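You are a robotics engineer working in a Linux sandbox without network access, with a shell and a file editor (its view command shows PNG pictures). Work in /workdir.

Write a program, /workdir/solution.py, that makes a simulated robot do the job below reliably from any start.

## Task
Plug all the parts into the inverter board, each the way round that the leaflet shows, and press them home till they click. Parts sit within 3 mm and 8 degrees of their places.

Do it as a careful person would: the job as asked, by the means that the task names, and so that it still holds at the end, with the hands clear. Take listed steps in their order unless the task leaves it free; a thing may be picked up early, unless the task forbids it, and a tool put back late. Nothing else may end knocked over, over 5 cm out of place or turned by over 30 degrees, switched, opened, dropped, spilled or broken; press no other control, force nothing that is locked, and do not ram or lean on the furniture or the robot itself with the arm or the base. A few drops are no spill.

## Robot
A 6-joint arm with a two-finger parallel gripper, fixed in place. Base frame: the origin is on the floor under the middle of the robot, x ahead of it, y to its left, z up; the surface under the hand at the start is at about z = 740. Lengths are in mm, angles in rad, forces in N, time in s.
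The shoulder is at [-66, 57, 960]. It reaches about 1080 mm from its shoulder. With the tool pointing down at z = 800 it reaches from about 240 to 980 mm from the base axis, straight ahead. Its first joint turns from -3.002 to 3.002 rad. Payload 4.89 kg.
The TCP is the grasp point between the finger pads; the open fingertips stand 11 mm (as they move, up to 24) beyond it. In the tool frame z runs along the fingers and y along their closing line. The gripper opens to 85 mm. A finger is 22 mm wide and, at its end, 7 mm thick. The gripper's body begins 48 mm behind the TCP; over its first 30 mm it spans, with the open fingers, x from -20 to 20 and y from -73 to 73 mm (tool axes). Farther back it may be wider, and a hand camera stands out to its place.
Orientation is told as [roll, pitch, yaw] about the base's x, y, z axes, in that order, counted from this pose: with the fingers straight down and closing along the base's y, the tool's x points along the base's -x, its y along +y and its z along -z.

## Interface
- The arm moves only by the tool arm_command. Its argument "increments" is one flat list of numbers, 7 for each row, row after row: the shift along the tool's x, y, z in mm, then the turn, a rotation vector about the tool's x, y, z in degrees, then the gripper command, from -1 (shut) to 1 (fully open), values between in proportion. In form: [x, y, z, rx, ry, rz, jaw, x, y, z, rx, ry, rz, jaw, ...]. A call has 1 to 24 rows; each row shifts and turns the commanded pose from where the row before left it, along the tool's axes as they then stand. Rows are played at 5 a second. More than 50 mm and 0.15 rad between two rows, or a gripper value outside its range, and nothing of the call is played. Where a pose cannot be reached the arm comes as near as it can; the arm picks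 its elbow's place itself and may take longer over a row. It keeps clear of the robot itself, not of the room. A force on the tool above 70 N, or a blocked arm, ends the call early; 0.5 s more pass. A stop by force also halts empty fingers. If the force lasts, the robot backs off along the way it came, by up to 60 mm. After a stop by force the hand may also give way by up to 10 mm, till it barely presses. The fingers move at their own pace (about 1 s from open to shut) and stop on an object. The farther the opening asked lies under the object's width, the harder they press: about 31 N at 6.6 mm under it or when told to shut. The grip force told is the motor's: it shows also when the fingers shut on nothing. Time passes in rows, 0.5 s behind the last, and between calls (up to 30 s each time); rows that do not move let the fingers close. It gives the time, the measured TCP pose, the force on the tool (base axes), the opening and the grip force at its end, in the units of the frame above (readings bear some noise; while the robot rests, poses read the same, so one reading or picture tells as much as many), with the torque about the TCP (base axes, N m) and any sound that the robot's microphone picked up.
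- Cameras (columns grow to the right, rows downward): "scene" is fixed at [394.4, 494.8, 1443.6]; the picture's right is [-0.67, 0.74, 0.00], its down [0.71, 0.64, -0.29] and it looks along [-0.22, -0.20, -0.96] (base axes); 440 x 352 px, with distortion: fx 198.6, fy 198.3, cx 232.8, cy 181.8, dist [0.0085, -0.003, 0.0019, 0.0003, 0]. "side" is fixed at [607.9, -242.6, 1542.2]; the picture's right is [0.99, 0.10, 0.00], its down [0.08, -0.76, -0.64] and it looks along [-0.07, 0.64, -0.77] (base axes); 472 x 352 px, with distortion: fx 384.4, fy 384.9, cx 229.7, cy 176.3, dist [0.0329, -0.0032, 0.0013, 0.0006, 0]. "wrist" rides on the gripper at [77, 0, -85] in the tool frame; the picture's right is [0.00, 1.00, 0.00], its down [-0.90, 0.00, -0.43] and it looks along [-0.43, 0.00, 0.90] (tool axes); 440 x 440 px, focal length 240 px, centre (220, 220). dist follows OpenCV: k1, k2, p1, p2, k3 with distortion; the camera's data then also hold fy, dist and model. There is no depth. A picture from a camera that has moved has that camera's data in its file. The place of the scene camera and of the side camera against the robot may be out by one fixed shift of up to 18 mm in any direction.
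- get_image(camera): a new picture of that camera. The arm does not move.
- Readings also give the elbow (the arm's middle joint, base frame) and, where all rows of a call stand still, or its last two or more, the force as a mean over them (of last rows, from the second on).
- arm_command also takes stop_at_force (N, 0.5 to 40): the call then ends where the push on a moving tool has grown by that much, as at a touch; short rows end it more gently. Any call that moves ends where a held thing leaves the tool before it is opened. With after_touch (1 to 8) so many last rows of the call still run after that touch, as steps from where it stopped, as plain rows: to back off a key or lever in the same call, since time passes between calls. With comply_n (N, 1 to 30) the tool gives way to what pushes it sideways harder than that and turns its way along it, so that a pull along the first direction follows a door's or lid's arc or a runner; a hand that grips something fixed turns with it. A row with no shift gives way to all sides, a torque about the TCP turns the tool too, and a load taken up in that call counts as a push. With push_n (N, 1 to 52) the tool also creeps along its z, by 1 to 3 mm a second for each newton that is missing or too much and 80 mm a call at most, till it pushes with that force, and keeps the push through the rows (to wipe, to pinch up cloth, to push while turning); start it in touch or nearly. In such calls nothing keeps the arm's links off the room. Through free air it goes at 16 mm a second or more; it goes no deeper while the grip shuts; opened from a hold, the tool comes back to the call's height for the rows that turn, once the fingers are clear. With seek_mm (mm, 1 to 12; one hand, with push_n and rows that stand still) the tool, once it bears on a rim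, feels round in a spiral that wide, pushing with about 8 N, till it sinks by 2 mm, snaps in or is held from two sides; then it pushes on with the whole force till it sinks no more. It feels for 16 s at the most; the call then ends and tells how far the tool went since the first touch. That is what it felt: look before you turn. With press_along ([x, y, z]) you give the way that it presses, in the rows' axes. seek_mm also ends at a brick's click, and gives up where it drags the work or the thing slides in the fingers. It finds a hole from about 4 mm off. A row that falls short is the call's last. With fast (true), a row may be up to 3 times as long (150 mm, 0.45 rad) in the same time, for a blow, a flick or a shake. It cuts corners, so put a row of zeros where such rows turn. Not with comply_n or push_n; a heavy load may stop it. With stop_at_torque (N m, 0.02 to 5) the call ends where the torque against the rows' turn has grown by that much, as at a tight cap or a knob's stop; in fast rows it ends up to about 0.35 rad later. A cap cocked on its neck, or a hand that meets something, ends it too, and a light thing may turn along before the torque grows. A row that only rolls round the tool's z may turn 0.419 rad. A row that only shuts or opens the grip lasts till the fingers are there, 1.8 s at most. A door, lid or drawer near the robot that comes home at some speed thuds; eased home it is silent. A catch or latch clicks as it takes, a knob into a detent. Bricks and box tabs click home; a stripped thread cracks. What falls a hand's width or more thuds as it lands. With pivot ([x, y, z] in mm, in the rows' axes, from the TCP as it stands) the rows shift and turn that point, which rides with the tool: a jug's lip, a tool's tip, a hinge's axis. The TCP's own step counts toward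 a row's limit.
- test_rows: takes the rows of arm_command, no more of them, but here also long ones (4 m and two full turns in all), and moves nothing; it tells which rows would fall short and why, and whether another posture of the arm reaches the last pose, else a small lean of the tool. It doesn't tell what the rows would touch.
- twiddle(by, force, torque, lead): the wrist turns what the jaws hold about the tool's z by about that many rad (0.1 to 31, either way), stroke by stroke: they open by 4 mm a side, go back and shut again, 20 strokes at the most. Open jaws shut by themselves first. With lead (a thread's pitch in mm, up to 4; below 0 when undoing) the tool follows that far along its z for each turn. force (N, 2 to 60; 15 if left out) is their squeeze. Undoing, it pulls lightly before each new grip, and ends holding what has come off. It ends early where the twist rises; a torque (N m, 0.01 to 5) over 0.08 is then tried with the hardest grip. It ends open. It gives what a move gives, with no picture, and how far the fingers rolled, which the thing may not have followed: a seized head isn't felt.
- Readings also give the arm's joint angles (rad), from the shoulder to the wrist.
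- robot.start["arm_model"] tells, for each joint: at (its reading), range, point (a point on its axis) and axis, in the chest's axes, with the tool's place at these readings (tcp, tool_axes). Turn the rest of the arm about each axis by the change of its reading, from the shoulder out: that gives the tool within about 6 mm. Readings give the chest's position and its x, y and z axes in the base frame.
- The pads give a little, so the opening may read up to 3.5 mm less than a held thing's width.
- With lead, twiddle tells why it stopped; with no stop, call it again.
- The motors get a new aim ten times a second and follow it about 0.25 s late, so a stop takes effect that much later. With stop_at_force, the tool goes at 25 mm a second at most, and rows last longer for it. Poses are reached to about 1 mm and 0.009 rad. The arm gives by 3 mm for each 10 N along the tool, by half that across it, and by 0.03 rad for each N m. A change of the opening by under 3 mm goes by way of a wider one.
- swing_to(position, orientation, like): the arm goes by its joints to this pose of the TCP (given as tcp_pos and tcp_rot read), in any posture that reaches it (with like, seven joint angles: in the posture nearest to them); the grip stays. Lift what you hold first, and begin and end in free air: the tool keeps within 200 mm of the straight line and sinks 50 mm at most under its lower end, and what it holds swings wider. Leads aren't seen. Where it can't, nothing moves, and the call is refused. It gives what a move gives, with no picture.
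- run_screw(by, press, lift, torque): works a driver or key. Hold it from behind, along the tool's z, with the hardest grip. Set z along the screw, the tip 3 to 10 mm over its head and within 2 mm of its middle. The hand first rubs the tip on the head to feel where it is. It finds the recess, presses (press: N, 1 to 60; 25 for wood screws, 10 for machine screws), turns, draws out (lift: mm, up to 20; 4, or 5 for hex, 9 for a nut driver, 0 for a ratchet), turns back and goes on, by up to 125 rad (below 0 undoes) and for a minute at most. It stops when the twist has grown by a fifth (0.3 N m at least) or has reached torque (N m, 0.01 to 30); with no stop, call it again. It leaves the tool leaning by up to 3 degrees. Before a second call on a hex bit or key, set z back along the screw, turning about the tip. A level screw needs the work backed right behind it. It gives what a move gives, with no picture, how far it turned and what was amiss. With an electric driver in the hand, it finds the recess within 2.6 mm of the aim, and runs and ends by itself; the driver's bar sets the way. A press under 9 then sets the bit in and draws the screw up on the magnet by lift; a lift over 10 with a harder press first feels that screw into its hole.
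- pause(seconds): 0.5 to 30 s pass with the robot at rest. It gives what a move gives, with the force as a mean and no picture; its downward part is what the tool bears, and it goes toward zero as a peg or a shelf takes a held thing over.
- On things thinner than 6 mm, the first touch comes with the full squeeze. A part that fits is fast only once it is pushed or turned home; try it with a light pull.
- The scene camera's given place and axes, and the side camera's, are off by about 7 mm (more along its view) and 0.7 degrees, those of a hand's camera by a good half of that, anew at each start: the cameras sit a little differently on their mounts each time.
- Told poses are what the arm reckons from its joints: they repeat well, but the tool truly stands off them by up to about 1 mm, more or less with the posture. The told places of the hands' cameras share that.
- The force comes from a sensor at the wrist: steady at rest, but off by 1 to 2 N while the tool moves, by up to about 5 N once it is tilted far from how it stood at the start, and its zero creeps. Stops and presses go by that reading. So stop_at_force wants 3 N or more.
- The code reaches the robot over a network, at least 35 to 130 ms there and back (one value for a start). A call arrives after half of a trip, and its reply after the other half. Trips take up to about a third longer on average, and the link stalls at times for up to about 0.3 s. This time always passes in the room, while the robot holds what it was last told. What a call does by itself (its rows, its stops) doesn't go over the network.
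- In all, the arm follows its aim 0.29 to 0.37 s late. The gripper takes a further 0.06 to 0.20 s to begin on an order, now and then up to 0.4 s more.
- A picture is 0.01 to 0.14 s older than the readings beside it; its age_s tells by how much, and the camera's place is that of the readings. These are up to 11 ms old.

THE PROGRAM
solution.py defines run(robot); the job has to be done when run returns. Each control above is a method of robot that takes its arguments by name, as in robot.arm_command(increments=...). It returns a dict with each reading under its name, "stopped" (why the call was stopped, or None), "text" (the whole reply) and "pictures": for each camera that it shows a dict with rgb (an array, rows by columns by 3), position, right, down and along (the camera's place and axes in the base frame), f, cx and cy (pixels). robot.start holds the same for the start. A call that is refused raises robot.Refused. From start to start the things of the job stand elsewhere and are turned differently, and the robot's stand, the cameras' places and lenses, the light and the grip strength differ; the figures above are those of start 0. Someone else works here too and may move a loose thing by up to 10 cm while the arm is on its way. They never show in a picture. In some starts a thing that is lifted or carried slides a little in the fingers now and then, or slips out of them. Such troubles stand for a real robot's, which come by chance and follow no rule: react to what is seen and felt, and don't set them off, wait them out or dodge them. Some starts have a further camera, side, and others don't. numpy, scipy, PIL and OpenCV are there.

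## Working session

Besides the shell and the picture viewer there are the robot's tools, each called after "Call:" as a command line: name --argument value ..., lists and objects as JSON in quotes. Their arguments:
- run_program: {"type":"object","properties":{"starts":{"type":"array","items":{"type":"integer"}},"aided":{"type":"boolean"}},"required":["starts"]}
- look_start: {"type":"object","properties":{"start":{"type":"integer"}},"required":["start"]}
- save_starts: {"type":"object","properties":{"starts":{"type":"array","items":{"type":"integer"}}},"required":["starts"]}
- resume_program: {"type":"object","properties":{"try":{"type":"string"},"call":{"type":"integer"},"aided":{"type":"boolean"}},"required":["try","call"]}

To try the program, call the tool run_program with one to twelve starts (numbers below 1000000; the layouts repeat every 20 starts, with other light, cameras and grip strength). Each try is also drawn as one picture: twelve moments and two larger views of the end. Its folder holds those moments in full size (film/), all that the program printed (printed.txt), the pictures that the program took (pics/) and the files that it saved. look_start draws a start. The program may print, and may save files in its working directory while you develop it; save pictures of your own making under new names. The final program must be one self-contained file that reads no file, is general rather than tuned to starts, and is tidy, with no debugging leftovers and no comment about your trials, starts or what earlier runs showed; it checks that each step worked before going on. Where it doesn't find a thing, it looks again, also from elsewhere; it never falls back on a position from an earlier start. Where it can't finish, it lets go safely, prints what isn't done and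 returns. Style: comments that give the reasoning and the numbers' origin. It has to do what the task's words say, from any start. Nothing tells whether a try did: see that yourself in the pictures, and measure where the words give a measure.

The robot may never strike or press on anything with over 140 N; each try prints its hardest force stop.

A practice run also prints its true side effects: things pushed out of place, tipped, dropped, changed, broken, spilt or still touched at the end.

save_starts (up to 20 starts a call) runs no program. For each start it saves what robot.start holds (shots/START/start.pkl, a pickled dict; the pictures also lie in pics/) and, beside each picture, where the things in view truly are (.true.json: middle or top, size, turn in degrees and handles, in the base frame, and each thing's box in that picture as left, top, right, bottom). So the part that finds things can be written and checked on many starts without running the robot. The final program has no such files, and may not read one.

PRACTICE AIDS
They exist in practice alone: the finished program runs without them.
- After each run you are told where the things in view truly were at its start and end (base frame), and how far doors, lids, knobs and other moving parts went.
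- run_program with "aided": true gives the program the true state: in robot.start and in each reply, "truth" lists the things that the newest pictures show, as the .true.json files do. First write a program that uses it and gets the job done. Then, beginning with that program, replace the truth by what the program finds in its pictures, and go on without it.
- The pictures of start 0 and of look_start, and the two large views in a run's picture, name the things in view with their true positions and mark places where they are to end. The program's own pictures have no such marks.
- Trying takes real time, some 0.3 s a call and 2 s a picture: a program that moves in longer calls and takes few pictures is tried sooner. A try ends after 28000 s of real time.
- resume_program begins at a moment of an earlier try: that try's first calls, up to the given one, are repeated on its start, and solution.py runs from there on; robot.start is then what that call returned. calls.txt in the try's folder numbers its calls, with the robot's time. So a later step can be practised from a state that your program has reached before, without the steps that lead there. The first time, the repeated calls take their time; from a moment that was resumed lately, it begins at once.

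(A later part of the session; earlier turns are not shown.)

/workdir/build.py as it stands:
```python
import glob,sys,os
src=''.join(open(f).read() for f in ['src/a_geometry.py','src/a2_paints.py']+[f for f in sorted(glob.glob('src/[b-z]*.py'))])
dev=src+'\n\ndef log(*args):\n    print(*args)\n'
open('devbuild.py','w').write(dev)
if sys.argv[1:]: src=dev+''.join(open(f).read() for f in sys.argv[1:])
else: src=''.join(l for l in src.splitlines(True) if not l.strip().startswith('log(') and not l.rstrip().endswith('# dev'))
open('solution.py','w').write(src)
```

Call:
run_program --starts '[21,23,26,28,31,35,36,37,38,39]' --aided true

```text
start 21: the program ran to its end; ended at 1271 s after 611 calls; force stops 0; side effects: none; picture: runs/022_start21/film.png
truly, at the start (base frame, mm): gate driver card middle [626.0, 555.0, 771.0], turned -45.0 degrees; gate driver card middle [576.0, 604.0, 771.0], turned -45.0 degrees; gate driver card middle [908.0, 272.0, 771.0], turned -45.0 degrees; gate driver card middle [958.0, 223.0, 771.0], turned -45.0 degrees; round capacitor middle [852.0, 432.0, 771.0], turned 72.0 degrees; round capacitor middle [603.0, 651.0, 771.0], turned 0.0 degrees; round capacitor middle [398.0, 655.0, 763.0], turned 165.0 degrees; ring choke middle [1047.0, 247.0, 757.0], turned 18.0 degrees; current sensor middle [793.0, 441.0, 755.0], turned 24.0 degrees; control card middle [820.0, 169.0, 774.0], turned -45.0 degrees; black relay middle [745.0, 121.0, 765.0], turned 89.0 degrees; yellow fuse middle [369.0, 561.0, 752.0], turned 164.0 degrees; yellow fuse middle [695.0, 553.0, 752.0], turned 92.0 degrees; orange terminal block middle [512.0, 400.0, 763.0], turned -90.0 degrees; green terminal block middle [990.0,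 304.0, 763.0], turned -142.0 degrees
truly, at the end (base frame, mm): gate driver card middle [743.0, 352.0, 803.0], turned -45.0 degrees; gate driver card middle [711.0, 320.0, 802.0], turned -45.0 degrees; gate driver card middle [676.0, 355.0, 802.0], turned -45.0 degrees; gate driver card middle [707.0, 387.0, 802.0], turned -45.0 degrees; round capacitor middle [594.0, 373.0, 804.0], turned -45.0 degrees; round capacitor middle [661.0, 440.0, 804.0], turned -45.0 degrees; round capacitor middle [627.0, 407.0, 803.0], turned -45.0 degrees; ring choke middle [792.0, 304.0, 805.0], turned 135.0 degrees; current sensor middle [759.0, 271.0, 798.0], turned -45.0 degrees; control card middle [666.0, 307.0, 805.0], turned -45.0 degrees; black relay middle [732.0, 236.0, 798.0], turned -45.0 degrees; yellow fuse middle [638.0, 284.0, 797.0], turned 135.0 degrees; yellow fuse middle [607.0, 316.0, 798.0], turned -45.0 degrees; orange terminal block middle [556.0, 361.0, 795.0], turned -45.0 degrees; green terminal block middle [675.0, 243.0, 796.0], turned -45.0 degrees; inverter main board middle [686.0, 333.0, 770.0], turned -45.0 degrees
1 troubles; All parts are plugged in.

start 23: the program ran to its end; ended at 3248 s after 1556 calls; force stops 0; side effects: none; picture: runs/022_start23/film.png
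truly, at the start (base frame, mm): gate driver card middle [685.0, -50.0, 771.0], turned -90.0 degrees; gate driver card middle [685.0, 20.0, 771.0], turned -90.0 degrees; gate driver card middle [685.0, -450.0, 771.0], turned -90.0 degrees; gate driver card middle [685.0, -520.0, 771.0], turned -90.0 degrees; round capacitor middle [492.0, -25.0, 771.0], turned -171.0 degrees; round capacitor middle [706.0, -128.0, 771.0], turned -47.0 degrees; round capacitor middle [780.0, 8.0, 771.0], turned 144.0 degrees; ring choke middle [491.0, -602.0, 757.0], turned 31.0 degrees; current sensor middle [722.0, -268.0, 755.0], turned 13.0 degrees; control card middle [550.0, -460.0, 774.0], turned -90.0 degrees; black relay middle [747.0, -416.0, 765.0], turned 155.0 degrees; yellow fuse middle [728.0, -177.0, 752.0], turned 131.0 degrees; yellow fuse middle [627.0, 159.0, 747.0], turned -62.0 degrees; orange terminal block middle [429.0, -82.0, 750.0], turned -115.0 degrees; green terminal block middle [704.0, -681.0, 755.0], turned 124.0 degrees; inverter main board middle [570.0, -250.0, 770.0], turned -90.0 degrees
truly, at the end (base frame, mm): gate driver card middle [623.0, -276.0, 802.0], turned -90.0 degrees; gate driver card middle [578.0, -276.0, 802.0], turned -90.0 degrees; gate driver card middle [578.0, -226.0, 802.0], turned -90.0 degrees; gate driver card middle [623.0, -226.0, 802.0], turned -90.0 degrees; round capacitor middle [628.0, -156.0, 803.0], turned -90.0 degrees; round capacitor middle [534.0, -156.0, 804.0], turned -90.0 degrees; round capacitor middle [581.0, -155.0, 803.0], turned -90.0 degrees; ring choke middle [625.0, -345.0, 805.0], turned -90.0 degrees; current sensor middle [578.0, -345.0, 798.0], turned -90.0 degrees; control card middle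 [537.0, -254.0, 805.0], turned -90.0 degrees; black relay middle [534.0, -350.0, 798.0], turned -90.0 degrees; yellow fuse middle [502.0, -250.0, 797.0], turned 90.0 degrees; yellow fuse middle [523.0, -185.0, 783.0], turned -2.0 degrees; orange terminal block middle [497.0, -138.0, 796.0], turned -90.0 degrees; green terminal block middle [499.0, -305.0, 795.0], turned -90.0 degrees; inverter main board middle [570.0, -250.0, 770.0], turned -90.0 degrees
4 troubles; Not plugged in: 1 x fuse

start 26: the program ran to its end; ended at 1046 s after 513 calls; force stops 0; side effects: none; picture: runs/022_start26/film.png
truly, at the start (base frame, mm): gate driver card middle [555.0, 484.0, 771.0], turned -45.0 degrees; gate driver card middle [505.0, 534.0, 771.0], turned -45.0 degrees; gate driver card middle [838.0, 202.0, 771.0], turned -45.0 degrees; gate driver card middle [887.0, 152.0, 771.0], turned -45.0 degrees; round capacitor middle [284.0, 393.0, 755.0], turned -47.0 degrees; round capacitor middle [587.0, 529.0, 771.0], turned -161.0 degrees; round capacitor middle [367.0, 397.0, 771.0], turned 40.0 degrees; ring choke middle [935.0, -4.0, 753.0], turned -158.0 degrees; current sensor middle [662.0, 55.0, 755.0], turned 58.0 degrees; control card middle [749.0, 99.0, 774.0], turned -45.0 degrees; black relay middle [803.0, 321.0, 765.0], turned -63.0 degrees; yellow fuse middle [740.0, 414.0, 752.0], turned 92.0 degrees; yellow fuse middle [651.0, 460.0, 752.0], turned -12.0 degrees; orange terminal block middle [440.0, 332.0, 763.0], turned 131.0 degrees; green terminal block middle [759.0, 351.0, 763.0], turned -123.0 degrees
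truly, at the end (base frame, mm): gate driver card middle [672.0, 281.0, 802.0], turned -45.0 degrees; gate driver card middle [640.0, 249.0, 802.0], turned -45.0 degrees; gate driver card middle [604.0, 285.0, 802.0], turned -45.0 degrees; gate driver card middle [637.0, 316.0, 802.0], turned -45.0 degrees; round capacitor middle [523.0, 303.0, 804.0], turned -45.0 degrees; round capacitor middle [589.0, 369.0, 804.0], turned -45.0 degrees; round capacitor middle [557.0, 336.0, 803.0], turned -45.0 degrees; ring choke middle [721.0, 234.0, 805.0], turned -45.0 degrees; current sensor middle [688.0, 200.0, 798.0], turned -45.0 degrees; control card middle [595.0, 236.0, 805.0], turned -45.0 degrees; black relay middle [661.0, 165.0, 798.0], turned -45.0 degrees; yellow fuse middle [535.0, 245.0, 797.0], turned 135.0 degrees; yellow fuse middle [567.0, 213.0, 797.0], turned 135.0 degrees; orange terminal block middle [485.0, 290.0, 795.0], turned -45.0 degrees; green terminal block middle [604.0, 173.0, 796.0], turned -45.0 degrees; inverter kit board middle [658.0, 304.0, 750.0], turned -45.0 degrees
0 troubles; All parts are plugged in.

start 28: the program ran to its end; ended at 1188 s after 605 calls; force stops 0; side effects: none; picture: runs/022_start28/film.png
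truly, at the start (base frame, mm): gate driver card middle [590.0, 590.0, 771.0], turned -45.0 degrees; gate driver card middle [541.0, 640.0, 771.0], turned -45.0 degrees; gate driver card middle [873.0, 307.0, 771.0], turned -45.0 degrees; gate driver card middle [923.0, 258.0, 771.0], turned -45.0 degrees; round capacitor middle [621.0, 652.0, 771.0], turned 24.0 degrees; round capacitor middle [453.0, 431.0, 771.0], turned -36.0 degrees; round capacitor middle [418.0, 472.0, 771.0], turned -146.0 degrees; ring choke middle [772.0, 146.0, 757.0], turned 19.0 degrees; current sensor middle [798.0, 93.0, 755.0], turned -69.0 degrees; control card middle [785.0, 205.0, 774.0], turned -45.0 degrees; black relay middle [889.0, 390.0, 765.0], turned 22.0 degrees; yellow fuse middle [418.0, 706.0, 747.0], turned -161.0 degrees; yellow fuse middle [369.0, 496.0, 752.0], turned 1.0 degrees; orange terminal block middle [322.0, 604.0, 755.0], turned 177.0 degrees; green terminal block middle [958.0, 295.0, 763.0], turned 47.0 degrees; inverter main board middle [651.0, 368.0, 770.0], turned -45.0 degrees
truly, at the end (base frame, mm): gate driver card middle [707.0, 387.0, 802.0], turned -45.0 degrees; gate driver card middle [675.0, 355.0, 802.0], turned -45.0 degrees; gate driver card middle [640.0, 391.0, 802.0], turned -45.0 degrees; gate driver card middle [672.0, 422.0, 803.0], turned -45.0 degrees; round capacitor middle [592.0, 442.0, 804.0], turned -45.0 degrees; round capacitor middle [625.0, 475.0, 803.0], turned -45.0 degrees; round capacitor middle [559.0, 409.0, 803.0], turned -45.0 degrees; ring choke middle [757.0, 339.0, 805.0], turned 135.0 degrees; current sensor middle [723.0, 306.0, 798.0], turned -45.0 degrees; control card middle [631.0, 342.0, 805.0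], turned -45.0 degrees; black relay middle [696.0, 271.0, 798.0], turned -45.0 degrees; yellow fuse middle [603.0, 320.0, 797.0], turned 135.0 degrees; yellow fuse middle [571.0, 351.0, 797.0], turned 135.0 degrees; orange terminal block middle [520.0, 396.0, 796.0], turned -45.0 degrees; green terminal block middle [639.0, 279.0, 796.0], turned -45.0 degrees; inverter main board middle [651.0, 368.0, 770.0], turned -45.0 degrees
2 troubles; All parts are plugged in.

start 31: the program ran to its end; ended at 947 s after 489 calls; force stops 0; side effects: none; picture: runs/022_start31/film.png
truly, at the start (base frame, mm): gate driver card middle [626.0, 555.0, 771.0], turned -45.0 degrees; gate driver card middle [576.0, 605.0, 771.0], turned -45.0 degrees; gate driver card middle [908.0, 272.0, 771.0], turned -45.0 degrees; gate driver card middle [958.0, 223.0, 771.0], turned -45.0 degrees; round capacitor middle [706.0, 537.0, 771.0], turned 139.0 degrees; round capacitor middle [672.0, 581.0, 771.0], turned -46.0 degrees; round capacitor middle [321.0, 571.0, 755.0], turned -125.0 degrees; ring choke middle [776.0, 139.0, 757.0], turned -33.0 degrees; current sensor middle [818.0, 394.0, 755.0], turned -38.0 degrees; control card middle [820.0, 170.0, 774.0], turned -45.0 degrees; black relay middle [744.0, 466.0, 765.0], turned -107.0 degrees; yellow fuse middle [487.0, 392.0, 752.0], turned -56.0 degrees; yellow fuse middle [432.0, 498.0, 752.0], turned 109.0 degrees; orange terminal block middle [459.0, 678.0, 755.0], turned 7.0 degrees; green terminal block middle [881.0, 71.0, 763.0], turned -27.0 degrees; inverter main board middle [686.0, 332.0, 770.0], turned -45.0 degrees
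truly, at the end (base frame, mm): gate driver card middle [710.0, 320.0, 802.0], turned -45.0 degrees; gate driver card middle [742.0, 352.0, 802.0], turned -45.0 degrees; gate driver card middle [675.0, 355.0, 802.0], turned -45.0 degrees; gate driver card middle [707.0, 387.0, 802.0], turned -45.0 degrees; round capacitor middle [594.0, 373.0, 803.0], turned -45.0 degrees; round capacitor middle [627.0, 407.0, 804.0], turned -45.0 degrees; round capacitor middle [660.0, 440.0, 803.0], turned -45.0 degrees; ring choke middle [792.0, 304.0, 805.0], turned 135.0 degrees; current sensor middle [759.0, 271.0, 798.0], turned -45.0 degrees; control card middle [666.0, 306.0, 805.0], turned -45.0 degrees; black relay middle [731.0, 237.0, 798.0], turned -45.0 degrees; yellow fuse middle [638.0, 284.0, 798.0], turned 135.0 degrees; yellow fuse middle [606.0, 316.0, 797.0], turned 135.0 degrees; orange terminal block middle [556.0, 361.0, 796.0], turned -45.0 degrees; green terminal block middle [675.0, 243.0, 795.0], turned -45.0 degrees; inverter main board middle [686.0, 332.0, 770.0], turned -45.0 degrees
1 troubles; All parts are plugged in.

start 35: the program ran to its end; ended at 1170 s after 592 calls; force stops 0; side effects: none; picture: runs/022_start35/film.png
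truly, at the start (base frame, mm): gate driver card middle [519.0, 590.0, 771.0], turned -45.0 degrees; gate driver card middle [470.0, 640.0, 771.0], turned -45.0 degrees; gate driver card middle [802.0, 308.0, 771.0], turned -45.0 degrees; gate driver card middle [852.0, 258.0, 771.0], turned -45.0 degrees; round capacitor middle [772.0, 458.0, 771.0], turned 163.0 degrees; round capacitor middle [620.0, 620.0, 771.0], turned 94.0 degrees; round capacitor middle [320.0, 695.0, 763.0], turned 44.0 degrees; ring choke middle [652.0, 196.0, 757.0], turned -179.0 degrees; current sensor middle [903.0, 125.0, 753.0], turned 97.0 degrees; control card middle [714.0, 205.0, 774.0], turned -45.0 degrees; black relay middle [895.0, 335.0, 765.0], turned 166.0 degrees; yellow fuse middle [641.0, 466.0, 752.0], turned -137.0 degrees; yellow fuse middle [590.0, 542.0, 752.0], turned 79.0 degrees; orange terminal block middle [343.0, 481.0, 763.0], turned 8.0 degrees; green terminal block middle [852.0, 368.0, 763.0], turned -23.0 degrees
truly, at the end (base frame, mm): gate driver card middle [636.0, 387.0, 802.0], turned -45.0 degrees; gate driver card middle [605.0, 355.0, 802.0], turned -45.0 degrees; gate driver card middle [569.0, 391.0, 802.0], turned -45.0 degrees; gate driver card middle [601.0, 422.0, 802.0], turned -45.0 degrees; round capacitor middle [488.0, 409.0, 804.0], turned -45.0 degrees; round capacitor middle [521.0, 442.0, 803.0], turned -45.0 degrees; round capacitor middle [555.0, 475.0, 803.0], turned -45.0 degrees; ring choke middle [686.0, 340.0, 805.0], turned 135.0 degrees; current sensor middle [653.0, 306.0, 798.0], turned -45.0 degrees; control card middle [560.0, 342.0, 805.0], turned -45.0 degrees; black relay middle [626.0, 271.0, 798.0], turned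 -45.0 degrees; yellow fuse middle [532.0, 319.0, 797.0], turned 135.0 degrees; yellow fuse middle [500.0, 351.0, 798.0], turned 135.0 degrees; orange terminal block middle [449.0, 395.0, 796.0], turned -45.0 degrees; green terminal block middle [569.0, 278.0, 796.0], turned -45.0 degrees; inverter main board middle [580.0, 368.0, 770.0], turned -45.0 degrees
1 troubles; All parts are plugged in.

start 36: the program ran to its end; ended at 887 s after 448 calls; force stops 0; side effects: none; picture: runs/022_start36/film.png
truly, at the start (base frame, mm): gate driver card middle [100.0, 685.0, 771.0], turned 0.0 degrees; gate driver card middle [30.0, 685.0, 771.0], turned 0.0 degrees; gate driver card middle [500.0, 685.0, 771.0], turned 0.0 degrees; gate driver card middle [570.0, 685.0, 771.0], turned 0.0 degrees; round capacitor middle [64.0, 417.0, 755.0], turned 18.0 degrees; round capacitor middle [-150.0, 660.0, 763.0], turned -69.0 degrees; round capacitor middle [58.0, 776.0, 771.0], turned -88.0 degrees; ring choke middle [499.0, 740.0, 757.0], turned -10.0 degrees; current sensor middle [683.0, 528.0, 755.0], turned 28.0 degrees; control card middle [510.0, 550.0, 774.0], turned 0.0 degrees; black relay middle [224.0, 735.0, 765.0], turned -115.0 degrees; yellow fuse middle [3.0, 762.0, 752.0], turned 174.0 degrees; yellow fuse middle [127.0, 761.0, 752.0], turned -56.0 degrees; orange terminal block middle [-146.0, 570.0, 755.0], turned -2.0 degrees; green terminal block middle [336.0, 705.0, 763.0], turned -116.0 degrees
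truly, at the end (base frame, mm): gate driver card middle [327.0, 623.0, 802.0], turned 0.0 degrees; gate driver card middle [327.0, 578.0, 802.0], turned 0.0 degrees; gate driver card middle [277.0, 578.0, 802.0], turned 0.0 degrees; gate driver card middle [277.0, 623.0, 802.0], turned 0.0 degrees; round capacitor middle [206.0, 534.0, 803.0], turned 0.0 degrees; round capacitor middle [207.0, 628.0, 804.0], turned 0.0 degrees; round capacitor middle [206.0, 581.0, 803.0], turned 0.0 degrees; ring choke middle [395.0, 625.0, 805.0], turned 0.0 degrees; current sensor middle [396.0, 578.0, 798.0], turned 0.0 degrees; control card middle [305.0, 537.0, 805.0], turned 0.0 degrees; black relay middle [401.0, 534.0, 798.0], turned 0.0 degrees; yellow fuse middle [300.0, 502.0, 798.0], turned -180.0 degrees; yellow fuse middle [256.0, 502.0, 797.0], turned -180.0 degrees; orange terminal block middle [189.0, 497.0, 796.0], turned 0.0 degrees; green terminal block middle [355.0, 499.0, 796.0], turned 0.0 degrees; inverter kit board middle [300.0, 630.0, 750.0], turned 0.0 degrees
0 troubles; All parts are plugged in.

start 37: the program ran to its end; ended at 1050 s after 504 calls; force stops 0; side effects: none; picture: runs/022_start37/film.png
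truly, at the start (base frame, mm): gate driver card middle [100.0, 635.0, 771.0], turned 0.0 degrees; gate driver card middle [30.0, 635.0, 771.0], turned 0.0 degrees; gate driver card middle [500.0, 635.0, 771.0], turned 0.0 degrees; gate driver card middle [570.0, 635.0, 771.0], turned 0.0 degrees; round capacitor middle [424.0, 655.0, 771.0], turned 169.0 degrees; round capacitor middle [-51.0, 460.0, 771.0], turned 2.0 degrees; round capacitor middle [-43.0, 362.0, 755.0], turned 8.0 degrees; ring choke middle [579.0, 414.0, 757.0], turned -42.0 degrees; current sensor middle [578.0, 463.0, 755.0], turned 31.0 degrees; control card middle [510.0, 500.0, 774.0], turned 0.0 degrees; black relay middle [748.0, 438.0, 757.0], turned 63.0 degrees; yellow fuse middle [267.0, 676.0, 752.0], turned 14.0 degrees; yellow fuse middle [172.0, 634.0, 752.0], turned 159.0 degrees; orange terminal block middle [12.0, 449.0, 763.0], turned 151.0 degrees; green terminal block middle [559.0, 681.0, 763.0], turned -19.0 degrees; inverter main board middle [300.0, 520.0, 770.0], turned 0.0 degrees
truly, at the end (base frame, mm): gate driver card middle [327.0, 573.0, 802.0], turned 0.0 degrees; gate driver card middle [326.0, 528.0, 802.0], turned 0.0 degrees; gate driver card middle [276.0, 528.0, 802.0], turned 0.0 degrees; gate driver card middle [276.0, 573.0, 802.0], turned 0.0 degrees; round capacitor middle [206.0, 531.0, 803.0], turned 0.0 degrees; round capacitor middle [206.0, 578.0, 803.0], turned 0.0 degrees; round capacitor middle [206.0, 484.0, 803.0], turned 0.0 degrees; ring choke middle [395.0, 575.0, 805.0], turned 0.0 degrees; current sensor middle [395.0, 528.0, 798.0], turned 0.0 degrees; control card middle [305.0, 487.0, 805.0], turned 0.0 degrees; black relay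 middle [401.0, 484.0, 799.0], turned 0.0 degrees; yellow fuse middle [300.0, 452.0, 797.0], turned 180.0 degrees; yellow fuse middle [255.0, 452.0, 797.0], turned 180.0 degrees; orange terminal block middle [188.0, 447.0, 796.0], turned 0.0 degrees; green terminal block middle [355.0, 449.0, 796.0], turned 0.0 degrees; inverter main board middle [300.0, 520.0, 770.0], turned 0.0 degrees
0 troubles; All parts are plugged in.

start 38: the program ran to its end; ended at 1084 s after 518 calls; force stops 0; side effects: none; picture: runs/022_start38/film.png
truly, at the start (base frame, mm): gate driver card middle [685.0, -50.0, 771.0], turned -90.0 degrees; gate driver card middle [685.0, 20.0, 771.0], turned -90.0 degrees; gate driver card middle [685.0, -450.0, 771.0], turned -90.0 degrees; gate driver card middle [685.0, -520.0, 771.0], turned -90.0 degrees; round capacitor middle [518.0, 174.0, 755.0], turned -11.0 degrees; round capacitor middle [514.0, 74.0, 771.0], turned -3.0 degrees; round capacitor middle [785.0, -96.0, 771.0], turned -3.0 degrees; ring choke middle [780.0, -390.0, 757.0], turned 47.0 degrees; current sensor middle [566.0, -672.0, 747.0], turned 92.0 degrees; control card middle [549.0, -460.0, 774.0], turned -90.0 degrees; black relay middle [772.0, -537.0, 765.0], turned 80.0 degrees; yellow fuse middle [730.0, -65.0, 752.0], turned -165.0 degrees; yellow fuse middle [470.0, 58.0, 752.0], turned 107.0 degrees; orange terminal block middle [603.0, 191.0, 755.0], turned 127.0 degrees; green terminal block middle [506.0, -566.0, 763.0], turned 135.0 degrees
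truly, at the end (base frame, mm): gate driver card middle [624.0, -277.0, 802.0], turned -90.0 degrees; gate driver card middle [579.0, -277.0, 802.0], turned -90.0 degrees; gate driver card middle [579.0, -227.0, 802.0], turned -90.0 degrees; gate driver card middle [624.0, -227.0, 802.0], turned -90.0 degrees; round capacitor middle [581.0, -157.0, 803.0], turned -90.0 degrees; round capacitor middle [628.0, -157.0, 803.0], turned -90.0 degrees; round capacitor middle [534.0, -156.0, 803.0], turned -90.0 degrees; ring choke middle [625.0, -346.0, 805.0], turned -90.0 degrees; current sensor middle [578.0, -345.0, 798.0], turned -90.0 degrees; control card middle [538.0, -254.0, 805.0], turned -90.0 degrees; black relay middle [534.0, -351.0, 799.0], turned -90.0 degrees; yellow fuse middle [502.0, -251.0, 797.0], turned 90.0 degrees; yellow fuse middle [502.0, -206.0, 797.0], turned 90.0 degrees; orange terminal block middle [498.0, -139.0, 795.0], turned -90.0 degrees; green terminal block middle [499.0, -306.0, 796.0], turned -90.0 degrees; inverter main board middle [570.0, -250.0, 770.0], turned -90.0 degrees
0 troubles; All parts are plugged in.

start 39: the program ran to its end; ended at 1384 s after 680 calls; force stops 0; side effects: none; picture: runs/022_start39/film.png
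truly, at the start (base frame, mm): gate driver card middle [519.0, 520.0, 771.0], turned -45.0 degrees; gate driver card middle [470.0, 569.0, 771.0], turned -45.0 degrees; gate driver card middle [802.0, 237.0, 771.0], turned -45.0 degrees; gate driver card middle [852.0, 187.0, 771.0], turned -45.0 degrees; round capacitor middle [559.0, 581.0, 771.0], turned -124.0 degrees; round capacitor middle [746.0, 434.0, 771.0], turned 24.0 degrees; round capacitor middle [580.0, 526.0, 771.0], turned -129.0 degrees; ring choke middle [833.0, 12.0, 757.0], turned 57.0 degrees; current sensor middle [738.0, 364.0, 755.0], turned -4.0 degrees; control card middle [714.0, 134.0, 774.0], turned -45.0 degrees; black relay middle [1016.0, 108.0, 757.0], turned -109.0 degrees; yellow fuse middle [648.0, 527.0, 752.0], turned 92.0 degrees; yellow fuse middle [321.0, 617.0, 747.0], turned 3.0 degrees; orange terminal block middle [359.0, 381.0, 763.0], turned -19.0 degrees; green terminal block middle [784.0, 289.0, 763.0], turned 145.0 degrees; inverter main board middle [580.0, 297.0, 770.0], turned -45.0 degrees
truly, at the end (base frame, mm): gate driver card middle [636.0, 316.0, 802.0], turned -45.0 degrees; gate driver card middle [604.0, 285.0, 802.0], turned -45.0 degrees; gate driver card middle [569.0, 320.0, 802.0], turned -45.0 degrees; gate driver card middle [601.0, 351.0, 803.0], turned -45.0 degrees; round capacitor middle [521.0, 371.0, 803.0], turned -45.0 degrees; round capacitor middle [488.0, 338.0, 803.0], turned -45.0 degrees; round capacitor middle [554.0, 405.0, 804.0], turned -45.0 degrees; ring choke middle [686.0, 269.0, 805.0], turned -45.0 degrees; current sensor middle [653.0, 236.0, 798.0], turned -45.0 degrees; control card middle [560.0, 271.0,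 805.0], turned -45.0 degrees; black relay middle [625.0, 201.0, 798.0], turned -45.0 degrees; yellow fuse middle [532.0, 249.0, 797.0], turned 135.0 degrees; yellow fuse middle [500.0, 281.0, 797.0], turned -45.0 degrees; orange terminal block middle [450.0, 325.0, 795.0], turned -45.0 degrees; green terminal block middle [569.0, 208.0, 795.0], turned -45.0 degrees; inverter kit board middle [622.0, 340.0, 750.0], turned -45.0 degrees
2 troubles; All parts are plugged in.
```

```bash
cd /workdir && python3 build.py; grep -n "again\|Giving\|clearing" runs/022_*/log.txt | cut -c1-190; grep -n -A70 "^fuse" runs/022_start23/log.txt | grep -v "truth\|  fit " | cut -c1-170 | head -110
```

```text
runs/022_start21/log.txt:52:  seek stopped in row 1: it sank and bears again, or is held from two sides; the commanded pose i True [26.9 57.9 40.9] [-0.56 0.85 0.40]
runs/022_start21/log.txt:105:  seek stopped in row 1: it sank and bears again, or is held from two sides; the commanded pose i True [-93.4 -35.6 38.4] [0.49 -0.35 -1.00]
runs/022_start21/log.txt:122:  seek stopped in row 1: it sank and bears again, or is held from two sides; the commanded pose i True [-94.0 58.5 38.4] [-0.07 2.47 0.00]
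runs/022_start21/log.txt:139:  seek stopped in row 1: it sank and bears again, or is held from two sides; the commanded pose i True [-94.1 12.0 37.9] [0.35 -0.64 1.20]
runs/022_start21/log.txt:171:  seek stopped in row 1: it sank and bears again, or is held from two sides; the commanded pose i True [95.2 6.3 39.4] [-1.06 1.77 1.40]
runs/022_start21/log.txt:200:  seek stopped in row 1: it sank and bears again, or is held from two sides; the commanded pose i True [95.2 56.7 40.5] [0.14 -0.28 -0.80]
runs/022_start21/log.txt:217:  seek stopped in row 1: it sank and bears again, or is held from two sides; the commanded pose i True [4.2 -28.0 40.3] [-1.06 1.20 0.50]
runs/022_start21/log.txt:234:  seek stopped in row 1: it sank and bears again, or is held from two sides; the commanded pose i True [100 -35.6 41.1] [-0.35 0.35 1.80]
runs/022_start21/log.txt:263:  seek stopped in row 1: it sank and bears again, or is held from two sides; the commanded pose i False [-44.6 -70.7 43.7] [-0.21 -1.63 0.90]
runs/022_start21/log.txt:277:  seek stopped in row 1: it sank and bears again, or is held from two sides; the commanded pose i False [-44.2 -69.5 43.5] [-0.28 -0.57 1.20]
runs/022_start21/log.txt:292:  seek stopped in row 1: it sank and bears again, or is held from two sides; the commanded pose i False [-45.7 -70.7 45.0] [0.07 -1.63 1.30]
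runs/022_start21/log.txt:302:fuse: the fuse would not go in; looking again.
runs/022_start23/log.txt:70:  seek stopped in row 1: it sank and bears again, or is held from two sides; the commanded pose i True [-24.2 12.4 41.0] [-1.30 1.30 2.10]
runs/022_start23/log.txt:87:  seek stopped in row 1: it sank and bears again, or is held from two sides; the commanded pose i True [26.3 12.3 40.6] [-1.50 1.30 0.60]
runs/022_start23/log.txt:121:  seek stopped in row 1: it sank and bears again, or is held from two sides; the commanded pose i True [-93.1 58.6 38.2] [-0.50 0.90 -0.70]
runs/022_start23/log.txt:138:  seek stopped in row 1: it sank and bears again, or is held from two sides; the commanded pose i True [-94.1 10.9 36.9] [0.60 0.70 -1.00]
runs/022_start23/log.txt:156:  seek stopped in row 1: it sank and bears again, or is held from two sides; the commanded pose i True [95.3 7.2 40.3] [0.80 1.10 -0.20]
runs/022_start23/log.txt:166:ring choke: the arm was stopped (stopped in row 13: the held thing left the tool; the commanded pose is now the measured one); looking again.
runs/022_start23/log.txt:184:  seek stopped in row 1: it sank and bears again, or is held from two sides; the commanded pose i True [94.8 53.4 40.2] [1.60 1.40 -1.50]
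runs/022_start23/log.txt:250:fuse: the arm was stopped (stopped in row 17: the held thing left the tool; the commanded pose is now the measured one); looking again.
runs/022_start23/log.txt:273:fuse: the arm was stopped (stopped in row 22: the held thing left the tool; the commanded pose is now the measured one); looking again.
runs/022_start23/log.txt:539:fuse: the fingers can't get at the fuse; looking again.
runs/022_start26/log.txt:34:  seek stopped in row 1: it sank and bears again, or is held from two sides; the commanded pose i True [-23.7 58.9 40.9] [0.42 0.71 2.10]
runs/022_start26/log.txt:69:  seek stopped in row 1: it sank and bears again, or is held from two sides; the commanded pose i True [-24.0 13.0 40.5] [0.42 0.14 0.90]
runs/022_start26/log.txt:106:  seek stopped in row 1: it sank and bears again, or is held from two sides; the commanded pose i True [-94.8 -38.1 38.4] [1.34 -1.63 1.10]
runs/022_start26/log.txt:123:  seek stopped in row 1: it sank and bears again, or is held from two sides; the commanded pose i True [-93.7 11.1 38.6] [0.14 1.70 -0.00]
runs/022_start26/log.txt:140:  seek stopped in row 1: it sank and bears again, or is held from two sides; the commanded pose i True [-94.4 57.4 38.2] [0.71 0.28 0.90]
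runs/022_start26/log.txt:157:  seek stopped in row 1: it sank and bears again, or is held from two sides; the commanded pose i True [95.4 7.5 39.7] [-0.28 -0.85 1.30]
runs/022_start26/log.txt:174:  seek stopped in row 1: it sank and bears again, or is held from two sides; the commanded pose i True [94.3 54.0 39.8] [0.99 -0.57 0.50]
runs/022_start26/log.txt:191:  seek stopped in row 1: it sank and bears again, or is held from two sides; the commanded pose i True [3.9 -27.5 41.1] [0.50 0.07 2.10]
runs/022_start28/log.txt:117:capacitor: the capacitor could not be lined up; looking again.
runs/022_start28/log.txt:125:  seek stopped in row 1: it sank and bears again, or is held from two sides; the commanded pose i False [-199 47.0 13.3] [-0.35 0.64 1.20]
runs/022_start28/log.txt:152:  seek stopped in row 1: it sank and bears again, or is held from two sides; the commanded pose i True [-93.7 11.1 38.4] [-0.42 -0.14 1.20]
runs/022_start28/log.txt:169:  seek stopped in row 1: it sank and bears again, or is held from two sides; the commanded pose i True [-93.8 -36.3 37.3] [0.43 -1.41 0.80]
runs/022_start28/log.txt:186:  seek stopped in row 1: it sank and bears again, or is held from two sides; the commanded pose i True [-94.2 58.1 36.3] [-0.49 -0.64 1.40]
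runs/022_start28/log.txt:220:  seek stopped in row 1: it sank and bears again, or is held from two sides; the commanded pose i True [95.5 8.6 37.8] [0.49 0.21 1.20]
runs/022_start28/log.txt:241:  seek stopped in row 1: it sank and bears again, or is held from two sides; the commanded pose i False [93.1 60.8 42.5] [-0.85 0.71 2.80]
runs/022_start28/log.txt:251:ring choke: the ring choke has slid, and the fingers no longer fit beside it; looking again.
runs/022_start28/log.txt:259:  seek stopped in row 1: it sank and bears again, or is held from two sides; the commanded pose i False [339 52.1 6.6] [0.07 0.78 2.40]
runs/022_start28/log.txt:276:  seek stopped in row 1: it sank and bears again, or is held from two sides; the commanded pose i True [95.3 55.2 30.0] [0.07 -0.35 1.30]
runs/022_start28/log.txt:293:  seek stopped in row 1: it sank and bears again, or is held from two sides; the commanded pose i True [3.9 -27.7 38.6] [0.00 -1.84 1.60]
runs/022_start28/log.txt:310:  seek stopped in row 1: it sank and bears again, or is held from two sides; the commanded pose i False [102 -35.8 41.5] [1.06 0.64 1.50]
runs/022_start28/log.txt:377:  seek stopped in row 1: it sank and bears again, or is held from two sides; the commanded pose i True [55.3 -70.5 40.5] [1.48 1.49 0.40]
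runs/022_start31/log.txt:34:  seek stopped in row 1: it sank and bears again, or is held from two sides; the commanded pose i True [-24.5 57.6 39.5] [0.50 1.06 0.20]
runs/022_start31/log.txt:39:gate driver card: the capacitor beside it is not where it was; looking again.
runs/022_start31/log.txt:75:  seek stopped in row 1: it sank and bears again, or is held from two sides; the commanded pose i True [-25.6 12.9 40.8] [0.57 0.99 2.30]
runs/022_start31/log.txt:92:  seek stopped in row 1: it sank and bears again, or is held from two sides; the commanded pose i True [25.2 12.1 40.1] [0.92 1.34 1.00]
runs/022_start31/log.txt:109:  seek stopped in row 1: it sank and bears again, or is held from two sides; the commanded pose i True [-96.8 -36.4 36.3] [0.07 -0.07 1.20]
runs/022_start31/log.txt:126:  seek stopped in row 1: it sank and bears again, or is held from two sides; the commanded pose i True [-96.8 56.2 35.6] [-0.42 0.85 1.30]
runs/022_start31/log.txt:143:  seek stopped in row 1: it sank and bears again, or is held from two sides; the commanded pose i True [-95.1 10.2 37.0] [0.64 -0.21 2.10]
runs/022_start31/log.txt:175:  seek stopped in row 1: it sank and bears again, or is held from two sides; the commanded pose i True [95.4 9.7 40.7] [-0.56 -1.70 1.50]
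runs/022_start31/log.txt:192:  seek stopped in row 1: it sank and bears again, or is held from two sides; the commanded pose i True [94.8 57.3 38.7] [0.92 1.63 1.00]
runs/022_start31/log.txt:264:  seek stopped in row 1: it sank and bears again, or is held from two sides; the commanded pose i True [-45.8 -67.7 45.7] [1.07 1.34 2.80]
runs/022_start35/log.txt:34:  seek stopped in row 1: it sank and bears again, or is held from two sides; the commanded pose i True [-23.4 58.0 41.2] [0.43 -0.57 1.40]
runs/022_start35/log.txt:69:  seek stopped in row 1: it sank and bears again, or is held from two sides; the commanded pose i True [-24.5 13.0 41.0] [-0.07 -1.20 2.10]
runs/022_start35/log.txt:86:  seek stopped in row 1: it sank and bears again, or is held from two sides; the commanded pose i False [26.3 12.8 42.0] [0.92 -1.06 1.40]
runs/022_start35/log.txt:105:  seek stopped in row 1: it sank and bears again, or is held from two sides; the commanded pose i True [-94.3 -35.6 38.3] [1.70 -0.42 0.90]
runs/022_start35/log.txt:122:  seek stopped in row 1: it sank and bears again, or is held from two sides; the commanded pose i True [-93.6 11.6 39.0] [0.43 0.28 1.70]
runs/022_start35/log.txt:139:  seek stopped in row 1: it sank and bears again, or is held from two sides; the commanded pose i True [-93.7 58.1 39.2] [0.00 0.85 1.60]
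runs/022_start35/log.txt:200:  seek stopped in row 1: it sank and bears again, or is held from two sides; the commanded pose i True [95.4 58.1 39.7] [-1.62 -1.77 2.60]
runs/022_start35/log.txt:217:  seek stopped in row 1: it sank and bears again, or is held from two sides; the commanded pose i True [4.3 -28.2 41.8] [0.50 -0.92 1.60]
runs/022_start35/log.txt:264:  seek stopped in row 1: it sank and bears again, or is held from two sides; the commanded pose i False [-44.0 -70.6 44.3] [-0.49 0.64 3.8]
runs/022_start35/log.txt:278:  seek stopped in row 1: it sank and bears again, or is held from two sides; the commanded pose i False [-43.7 -70.8 44.4] [-0.49 0.78 3.7]
runs/022_start35/log.txt:289:fuse: the fuse is not where it was; looking again.
runs/022_start35/log.txt:343:  seek stopped in row 1: it sank and bears again, or is held from two sides; the commanded pose i True [55.2 -70.7 41.3] [0.64 0.92 1.60]
runs/022_start36/log.txt:70:  seek stopped in row 1: it sank and bears again, or is held from two sides; the commanded pose i True [-24.4 12.8 41.4] [-1.00 0.10 0.60]
runs/022_start36/log.txt:87:  seek stopped in row 1: it sank and bears again, or is held from two sides; the commanded pose i True [25.8 12.8 41.3] [-0.70 0.60 -0.80]
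runs/022_start36/log.txt:104:  seek stopped in row 1: it sank and bears again, or is held from two sides; the commanded pose i True [-99.2 -34.6 40.1] [-1.10 -0.00 -2.80]
runs/022_start36/log.txt:121:  seek stopped in row 1: it sank and bears again, or is held from two sides; the commanded pose i True [-93.6 10.2 39.4] [0.50 0.30 2.90]
runs/022_start36/log.txt:138:  seek stopped in row 1: it sank and bears again, or is held from two sides; the commanded pose i True [-94.3 57.9 40.3] [1.00 1.30 1.30]
runs/022_start36/log.txt:157:  seek stopped in row 1: it sank and bears again, or is held from two sides; the commanded pose i True [94.1 8.8 44.4] [-0.60 0.80 1.30]
runs/022_start36/log.txt:174:  seek stopped in row 1: it sank and bears again, or is held from two sides; the commanded pose i True [95.1 49.1 38.0] [0.50 2.10 2.60]
runs/022_start36/log.txt:228:  seek stopped in row 1: it sank and bears again, or is held from two sides; the commanded pose i True [-45.3 -67.8 46.7] [-0.10 1.80 4.1]
runs/022_start36/log.txt:245:  seek stopped in row 1: it sank and bears again, or is held from two sides; the commanded pose i True [-0.59 -67.7 45.8] [-0.10 1.60 3.9]
runs/022_start36/log.txt:262:  seek stopped in row 1: it sank and bears again, or is held from two sides; the commanded pose i False [54.5 -71.3 44.5] [0.30 1.00 1.60]
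runs/022_start37/log.txt:34:  seek stopped in row 1: it sank and bears again, or is held from two sides; the commanded pose i True [-24.5 58.3 40.2] [-0.10 0.30 2.00]
runs/022_start37/log.txt:51:  seek stopped in row 1: it sank and bears again, or is held from two sides; the commanded pose i True [26.3 58.5 40.5] [-0.50 0.60 1.40]
runs/022_start37/log.txt:116:  seek stopped in row 1: it sank and bears again, or is held from two sides; the commanded pose i True [-95.6 -38.1 37.3] [-0.50 -0.60 3.1]
runs/022_start37/log.txt:151:  seek stopped in row 1: it sank and bears again, or is held from two sides; the commanded pose i True [-94.7 57.8 38.4] [0.50 0.90 -1.20]
runs/022_start37/log.txt:185:  seek stopped in row 1: it sank and bears again, or is held from two sides; the commanded pose i True [94.9 8.0 39.7] [-1.20 -0.80 3.5]
runs/022_start37/log.txt:202:  seek stopped in row 1: it sank and bears again, or is held from two sides; the commanded pose i True [95.1 53.1 39.7] [-1.70 -1.10 3.7]
runs/022_start37/log.txt:219:  seek stopped in row 1: it sank and bears again, or is held from two sides; the commanded pose i True [4.4 -27.0 40.0] [0.40 0.20 0.80]
runs/022_start37/log.txt:257:  seek stopped in row 1: it sank and bears again, or is held from two sides; the commanded pose i True [0.39 -66.2 44.9] [2.00 3.5 -1.40]
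runs/022_start37/log.txt:292:  seek stopped in row 1: it sank and bears again, or is held from two sides; the commanded pose i True [54.9 -70.5 40.7] [0.70 -0.10 0.30]
runs/022_start38/log.txt:52:  seek stopped in row 1: it sank and bears again, or is held from two sides; the commanded pose i True [25.0 56.9 41.8] [-1.40 0.10 0.00]
runs/022_start38/log.txt:69:  seek stopped in row 1: it sank and bears again, or is held from two sides; the commanded pose i True [-24.7 11.6 41.5] [-1.00 -0.30 -0.20]
runs/022_start38/log.txt:86:  seek stopped in row 1: it sank and bears again, or is held from two sides; the commanded pose i True [24.9 11.8 41.9] [-1.40 -0.50 2.20]
runs/022_start38/log.txt:123:  seek stopped in row 1: it sank and bears again, or is held from two sides; the commanded pose i True [-95.2 -36.8 38.2] [-1.20 -1.30 0.00]
runs/022_start38/log.txt:140:  seek stopped in row 1: it sank and bears again, or is held from two sides; the commanded pose i True [-94.3 57.0 37.7] [-0.30 1.10 -0.40]
runs/022_start38/log.txt:172:  seek stopped in row 1: it sank and bears again, or is held from two sides; the commanded pose i True [94.1 7.9 39.5] [-1.00 -2.10 -2.60]
runs/022_start38/log.txt:201:  seek stopped in row 1: it sank and bears again, or is held from two sides; the commanded pose i True [94.6 50.2 38.7] [-1.79 -3.3 -0.80]
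runs/022_start38/log.txt:218:  seek stopped in row 1: it sank and bears again, or is held from two sides; the commanded pose i True [3.1 -29.2 41.5] [-2.10 -1.10 1.00]
runs/022_start39/log.txt:34:  seek stopped in row 1: it sank and bears again, or is held from two sides; the commanded pose i True [-23.6 58.3 40.5] [0.35 0.07 1.90]
runs/022_start39/log.txt:87:  seek stopped in row 1: it sank and bears again, or is held from two sides; the commanded pose i True [25.2 11.4 40.8] [0.21 -0.50 2.30]
runs/022_start39/log.txt:104:  seek stopped in row 1: it sank and bears again, or is held from two sides; the commanded pose i True [-94.8 -36.0 38.6] [0.57 -0.14 1.40]
runs/022_start39/log.txt:121:  seek stopped in row 1: it sank and bears again, or is held from two sides; the commanded pose i True [-94.9 58.1 37.3] [0.99 0.57 -0.50]
runs/022_start39/log.txt:171:current sensor: the current sensor has slid, and the fingers no longer fit beside it; looking again.
runs/022_start39/log.txt:253:  seek stopped in row 1: it sank and bears again, or is held from two sides; the commanded pose i True [94.8 6.3 39.0] [0.00 -0.28 1.30]
runs/022_start39/log.txt:282:  seek stopped in row 1: it sank and bears again, or is held from two sides; the commanded pose i True [95.7 52.9 38.8] [0.43 -0.14 2.90]
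runs/022_start39/log.txt:317:  seek stopped in row 1: it sank and bears again, or is held from two sides; the commanded pose i True [99.9 -35.8 41.5] [0.92 0.07 1.90]
runs/022_start39/log.txt:360:fuse: the arm was stopped (stopped in row 24: the held thing left the tool; the commanded pose is now the measured one); looking again.
runs/022_start39/log.txt:397:  seek stopped in row 1: it sank and bears again, or is held from two sides; the commanded pose i False [54.9 -71.0 45.0] [-0.28 1.13 1.00]
runs/022_start39/log.txt:416:  seek stopped in row 1: it sank and bears again, or is held from two sides; the commanded pose i True [-112 -71.8 39.7] [-0.71 0.28 1.00]
222:fuse 687
227-  plan seat [0.00 -68.0 44.0] 9.5 28.8 [6.0 6.0] lean [27.0 60.0]
228-  last look [0.10 -0.29 -0.07 -0.17 0.37 -0.10] [0.85 0.64 0.46]
229-  at part False [-0.03 -0.05 0.14]
230-  width 28.9 28.8 [0.80 -0.30 -0.50]
231-    held [-0.03 -0.12 -0.01 -0.32 0.25 -0.11] [1795 0.86 0.67]
233-    held [-0.43 0.01 0.50 -0.10 -0.05 0.19] [1779 0.83 0.66]
235-  lined up shift [0.36 0.10 0.39] off [-0.22 -0.23 -0.75 -0.17 0.14 -0.21] aim-tool [-0.15 0.29 -0.31]
236-  before touch [-0.45 0.48 15.0 -0.22 0.08 -0.16]
237-  touch True False [-0.59 0.62 5.2 0.06 0.05 -0.04] [-1.40 -1.20 -0.90]
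238-  pushed False 1.4295548831096454 [-2.30 -0.90 13.0]
239-  pushed True 5.329631892949614 [-2.30 -0.80 14.2]
240:fuse 740
245-  plan seat [-45.0 -68.0 44.0] 10.8 28.8 [6.0 4.0] lean [41.0 45.0]
246-  last look [-0.24 -0.03 0.17 -0.30 -0.33 0.09] [0.70 0.92 0.76]
247-  at part False [0.23 0.03 -0.15]
248-  width 28.9 28.8 [-2.20 -0.20 0.80]
249-      HEARD thud
250:fuse: the arm was stopped (stopped in row 17: the held thing left the tool; the commanded pose is now the measured one); looking again.
251:fuse 775
252-  found fuse [-338 38.6 10.7] [0.12 -0.95 -0.29] [2.44 0.93 0.71 0.80]
257-  plan floor [-355 185 4.3] 19.0 28.8 [6.0 6.0] lean [7.0 15.0]
258-  last look [0.09 0.03 -0.27 -0.26 0.16 0.01] [0.85 0.93 0.70]
259-  at part False [0.52 0.09 0.18]
260-  width 28.9 28.8 [-0.60 -0.20 3.5]
261-    held [0.09 0.04 1.26 -0.08 0.72 0.11] [2972 0.62 0.36]
263-  laid [0.17 0.31 -0.52]
264:fuse 824
269-  plan seat [-45.0 -68.0 44.0] 10.0 28.8 [6.0 4.0] lean [57.0 30.0]
270-  last look [0.09 0.08 -0.27 -0.01 -0.54 0.29] [0.86 0.87 0.64]
271-  at part False [-0.05 -0.64 -0.27]
272-  width 28.9 28.8 [-1.20 4.0 -0.80]
273:fuse: the arm was stopped (stopped in row 22: the held thing left the tool; the commanded pose is now the measured one); looking again.
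274:fuse 859
275-  found fuse [-62.7 -39.4 35.3] [0.01 -1.00 0.05] [1.83 0.68 0.37 0.78]
280-  nudge [-62.0 -18.9 60.7] [4.1 -15.5 0.00] [-0.39 0.31 -0.87]
281-  at part False [-0.59 0.16 -0.19]
282-  nudged False [3.2 -15.4 0.22]
283:fuse 902
284-  found fuse [-60.5 -46.3 35.1] [0.02 -1.00 0.09] [1.98 0.73 0.44 0.82]
289-  nudge [-39.2 -56.8 63.2] [-14.0 0.00 0.00] [0.23 0.44 -0.87]
290-  at part False [-0.17 0.27 0.46]
291-  nudged False [-12.2 0.26 1.86]
292:fuse 950
293-  found fuse [-64.5 -45.2 34.9] [-0.00 -1.00 0.04] [2.24 0.87 0.59 0.79]
298-  nudge [-60.7 -18.5 63.5] [0.00 -10.0 0.00] [-0.22 -0.13 -0.97]
299-  at part False [0.73 0.34 -0.10]
300-  nudged False [0.24 -7.4 0.61]
301:fuse 997
302-  found fuse [-64.3 -45.7 35.1] [0.02 1.00 0.05] [2.44 0.95 0.68 0.81]
307-  nudge [-58.4 -20.7 60.6] [0.00 -10.0 0.00] [-0.26 0.02 -0.97]
308-  at part False [-0.33 0.09 0.50]
309-  nudged False [-0.23 -8.0 0.70]
310:fuse 1043
311-  found fuse [-63.5 -46.5 35.0] [0.01 -1.00 0.06] [1.74 0.68 0.28 0.78]
316-  nudge [-48.0 -30.7 63.8] [-6.0 -10.4 0.00] [-0.01 0.50 -0.87]
317-  at part False [0.02 0.24 0.14]
318-  nudged False [-4.6 -7.5 0.94]
319:fuse 1083
320-  found fuse [-64.2 -47.7 35.6] [-0.09 0.96 0.27] [1.72 0.68 0.32 0.72]
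325-  nudge [-38.4 -50.3 63.8] [-10.0 0.00 0.00] [0.24 0.10 -0.97]
326-  at part False [-0.16 0.17 -0.03]
327-  nudged True [-4.6 0.07 1.67]
328:fuse 1125
329-  found fuse [-64.4 -46.5 34.7] [-0.00 -1.00 0.06] [2.39 0.91 0.67 0.81]
334-  nudge [-54.5 -24.1 60.4] [-2.59 -9.7 0.00] [-0.07 0.50 -0.87]
335-  at part False [-0.16 0.31 -0.13]
336-  nudged False [-2.85 -9.1 0.47]
337:fuse 1168
338-  found fuse [-63.5 -46.4 35.0] [0.02 -1.00 0.07] [2.37 0.92 0.65 0.80]
343-  nudge [-78.3 -71.9 60.6] [8.7 5.0 0.00] [-0.43 0.25 -0.87]
344-  at part False [0.16 0.33 -0.30]
345-  nudged False [8.8 5.2 0.00]
346:fuse 1208
347-  found fuse [-61.5 -44.6 34.9] [-0.01 1.00 0.07] [2.27 0.84 0.54 0.90]
352-  nudge [-35.7 -52.6 63.1] [-12.0 0.00 0.00] [0.07 0.25 -0.97]
353-  at part False [-0.31 -0.43 -0.01]
354-  nudged False [-10.0 -0.44 0.99]
355:fuse 1247
356-  found fuse [-64.4 -44.4 34.8] [0.03 1.00 0.07] [1.73 0.69 0.31 0.73]
361-  nudge [-39.0 -48.2 62.6] [-10.0 0.00 0.00] [0.25 0.06 -0.97]
362-  at part False [0.16 -0.02 0.46]
363-  nudged True [-4.4 -0.13 1.76]
364:fuse 1287
365-  found fuse [-64.9 -44.2 34.6] [-0.01 1.00 0.06] [2.41 0.92 0.69 0.80]
370-  nudge [-84.7 -71.9 60.6] [10.4 6.0 0.00] [-0.12 0.49 -0.87]
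371-  at part False [-0.12 0.08 0.14]
372-  nudged False [10.2 6.9 0.44]
373:fuse 1327
374-  found fuse [-64.5 -44.8 35.1] [0.00 -1.00 0.05] [2.43 0.90 0.62 0.91]
379-  nudge [-75.6 -73.8 61.4] [2.59 9.7 0.00] [-0.09 0.24 -0.97]
380-  at part False [0.46 0.38 0.34]
381-  nudged False [2.85 9.6 0.23]
382:fuse 1365
383-  found fuse [-63.6 -40.3 35.3] [0.00 1.00 0.05] [1.91 0.70 0.43 0.79]
388-  nudge [-55.7 -14.9 61.0] [0.00 -16.0 0.00] [0.00 0.00 -1.00]
389-  at part False [-0.43 0.69 0.39]
390-  nudged True [-0.52 -12.9 1.09]
391:fuse 1403
392-  found fuse [-63.1 -47.0 34.7] [-0.00 -1.00 0.05] [2.37 0.91 0.62 0.84]
397-  nudge [-36.7 -52.8 60.9] [-11.6 -3.1 0.00] [0.20 0.46 -0.87]
398-  at part False [0.23 0.28 -0.35]
399-  nudged True [-6.8 -2.23 1.15]
400-green terminal block 1439
401-  found fuse [-64.2 -46.8 35.1] [-0.02 -1.00 0.08] [1.67 0.66 0.24 0.77]
406-  plan seat [55.0 -72.0 41.0] 4.8 16.7 [6.0 6.0] lean [16.0 15.0]
407-  last look [-0.05 0.15 -0.19 -0.06 -0.02 -0.08] [0.75 0.97 0.81]
408-  at part False [-0.22 -0.28 0.31]
409-  width 17.3 16.7 [0.00 -1.50 1.10]
410-    held [-0.47 0.13 1.19 0.13 0.97 -0.02] [2349 0.92 0.58]
```

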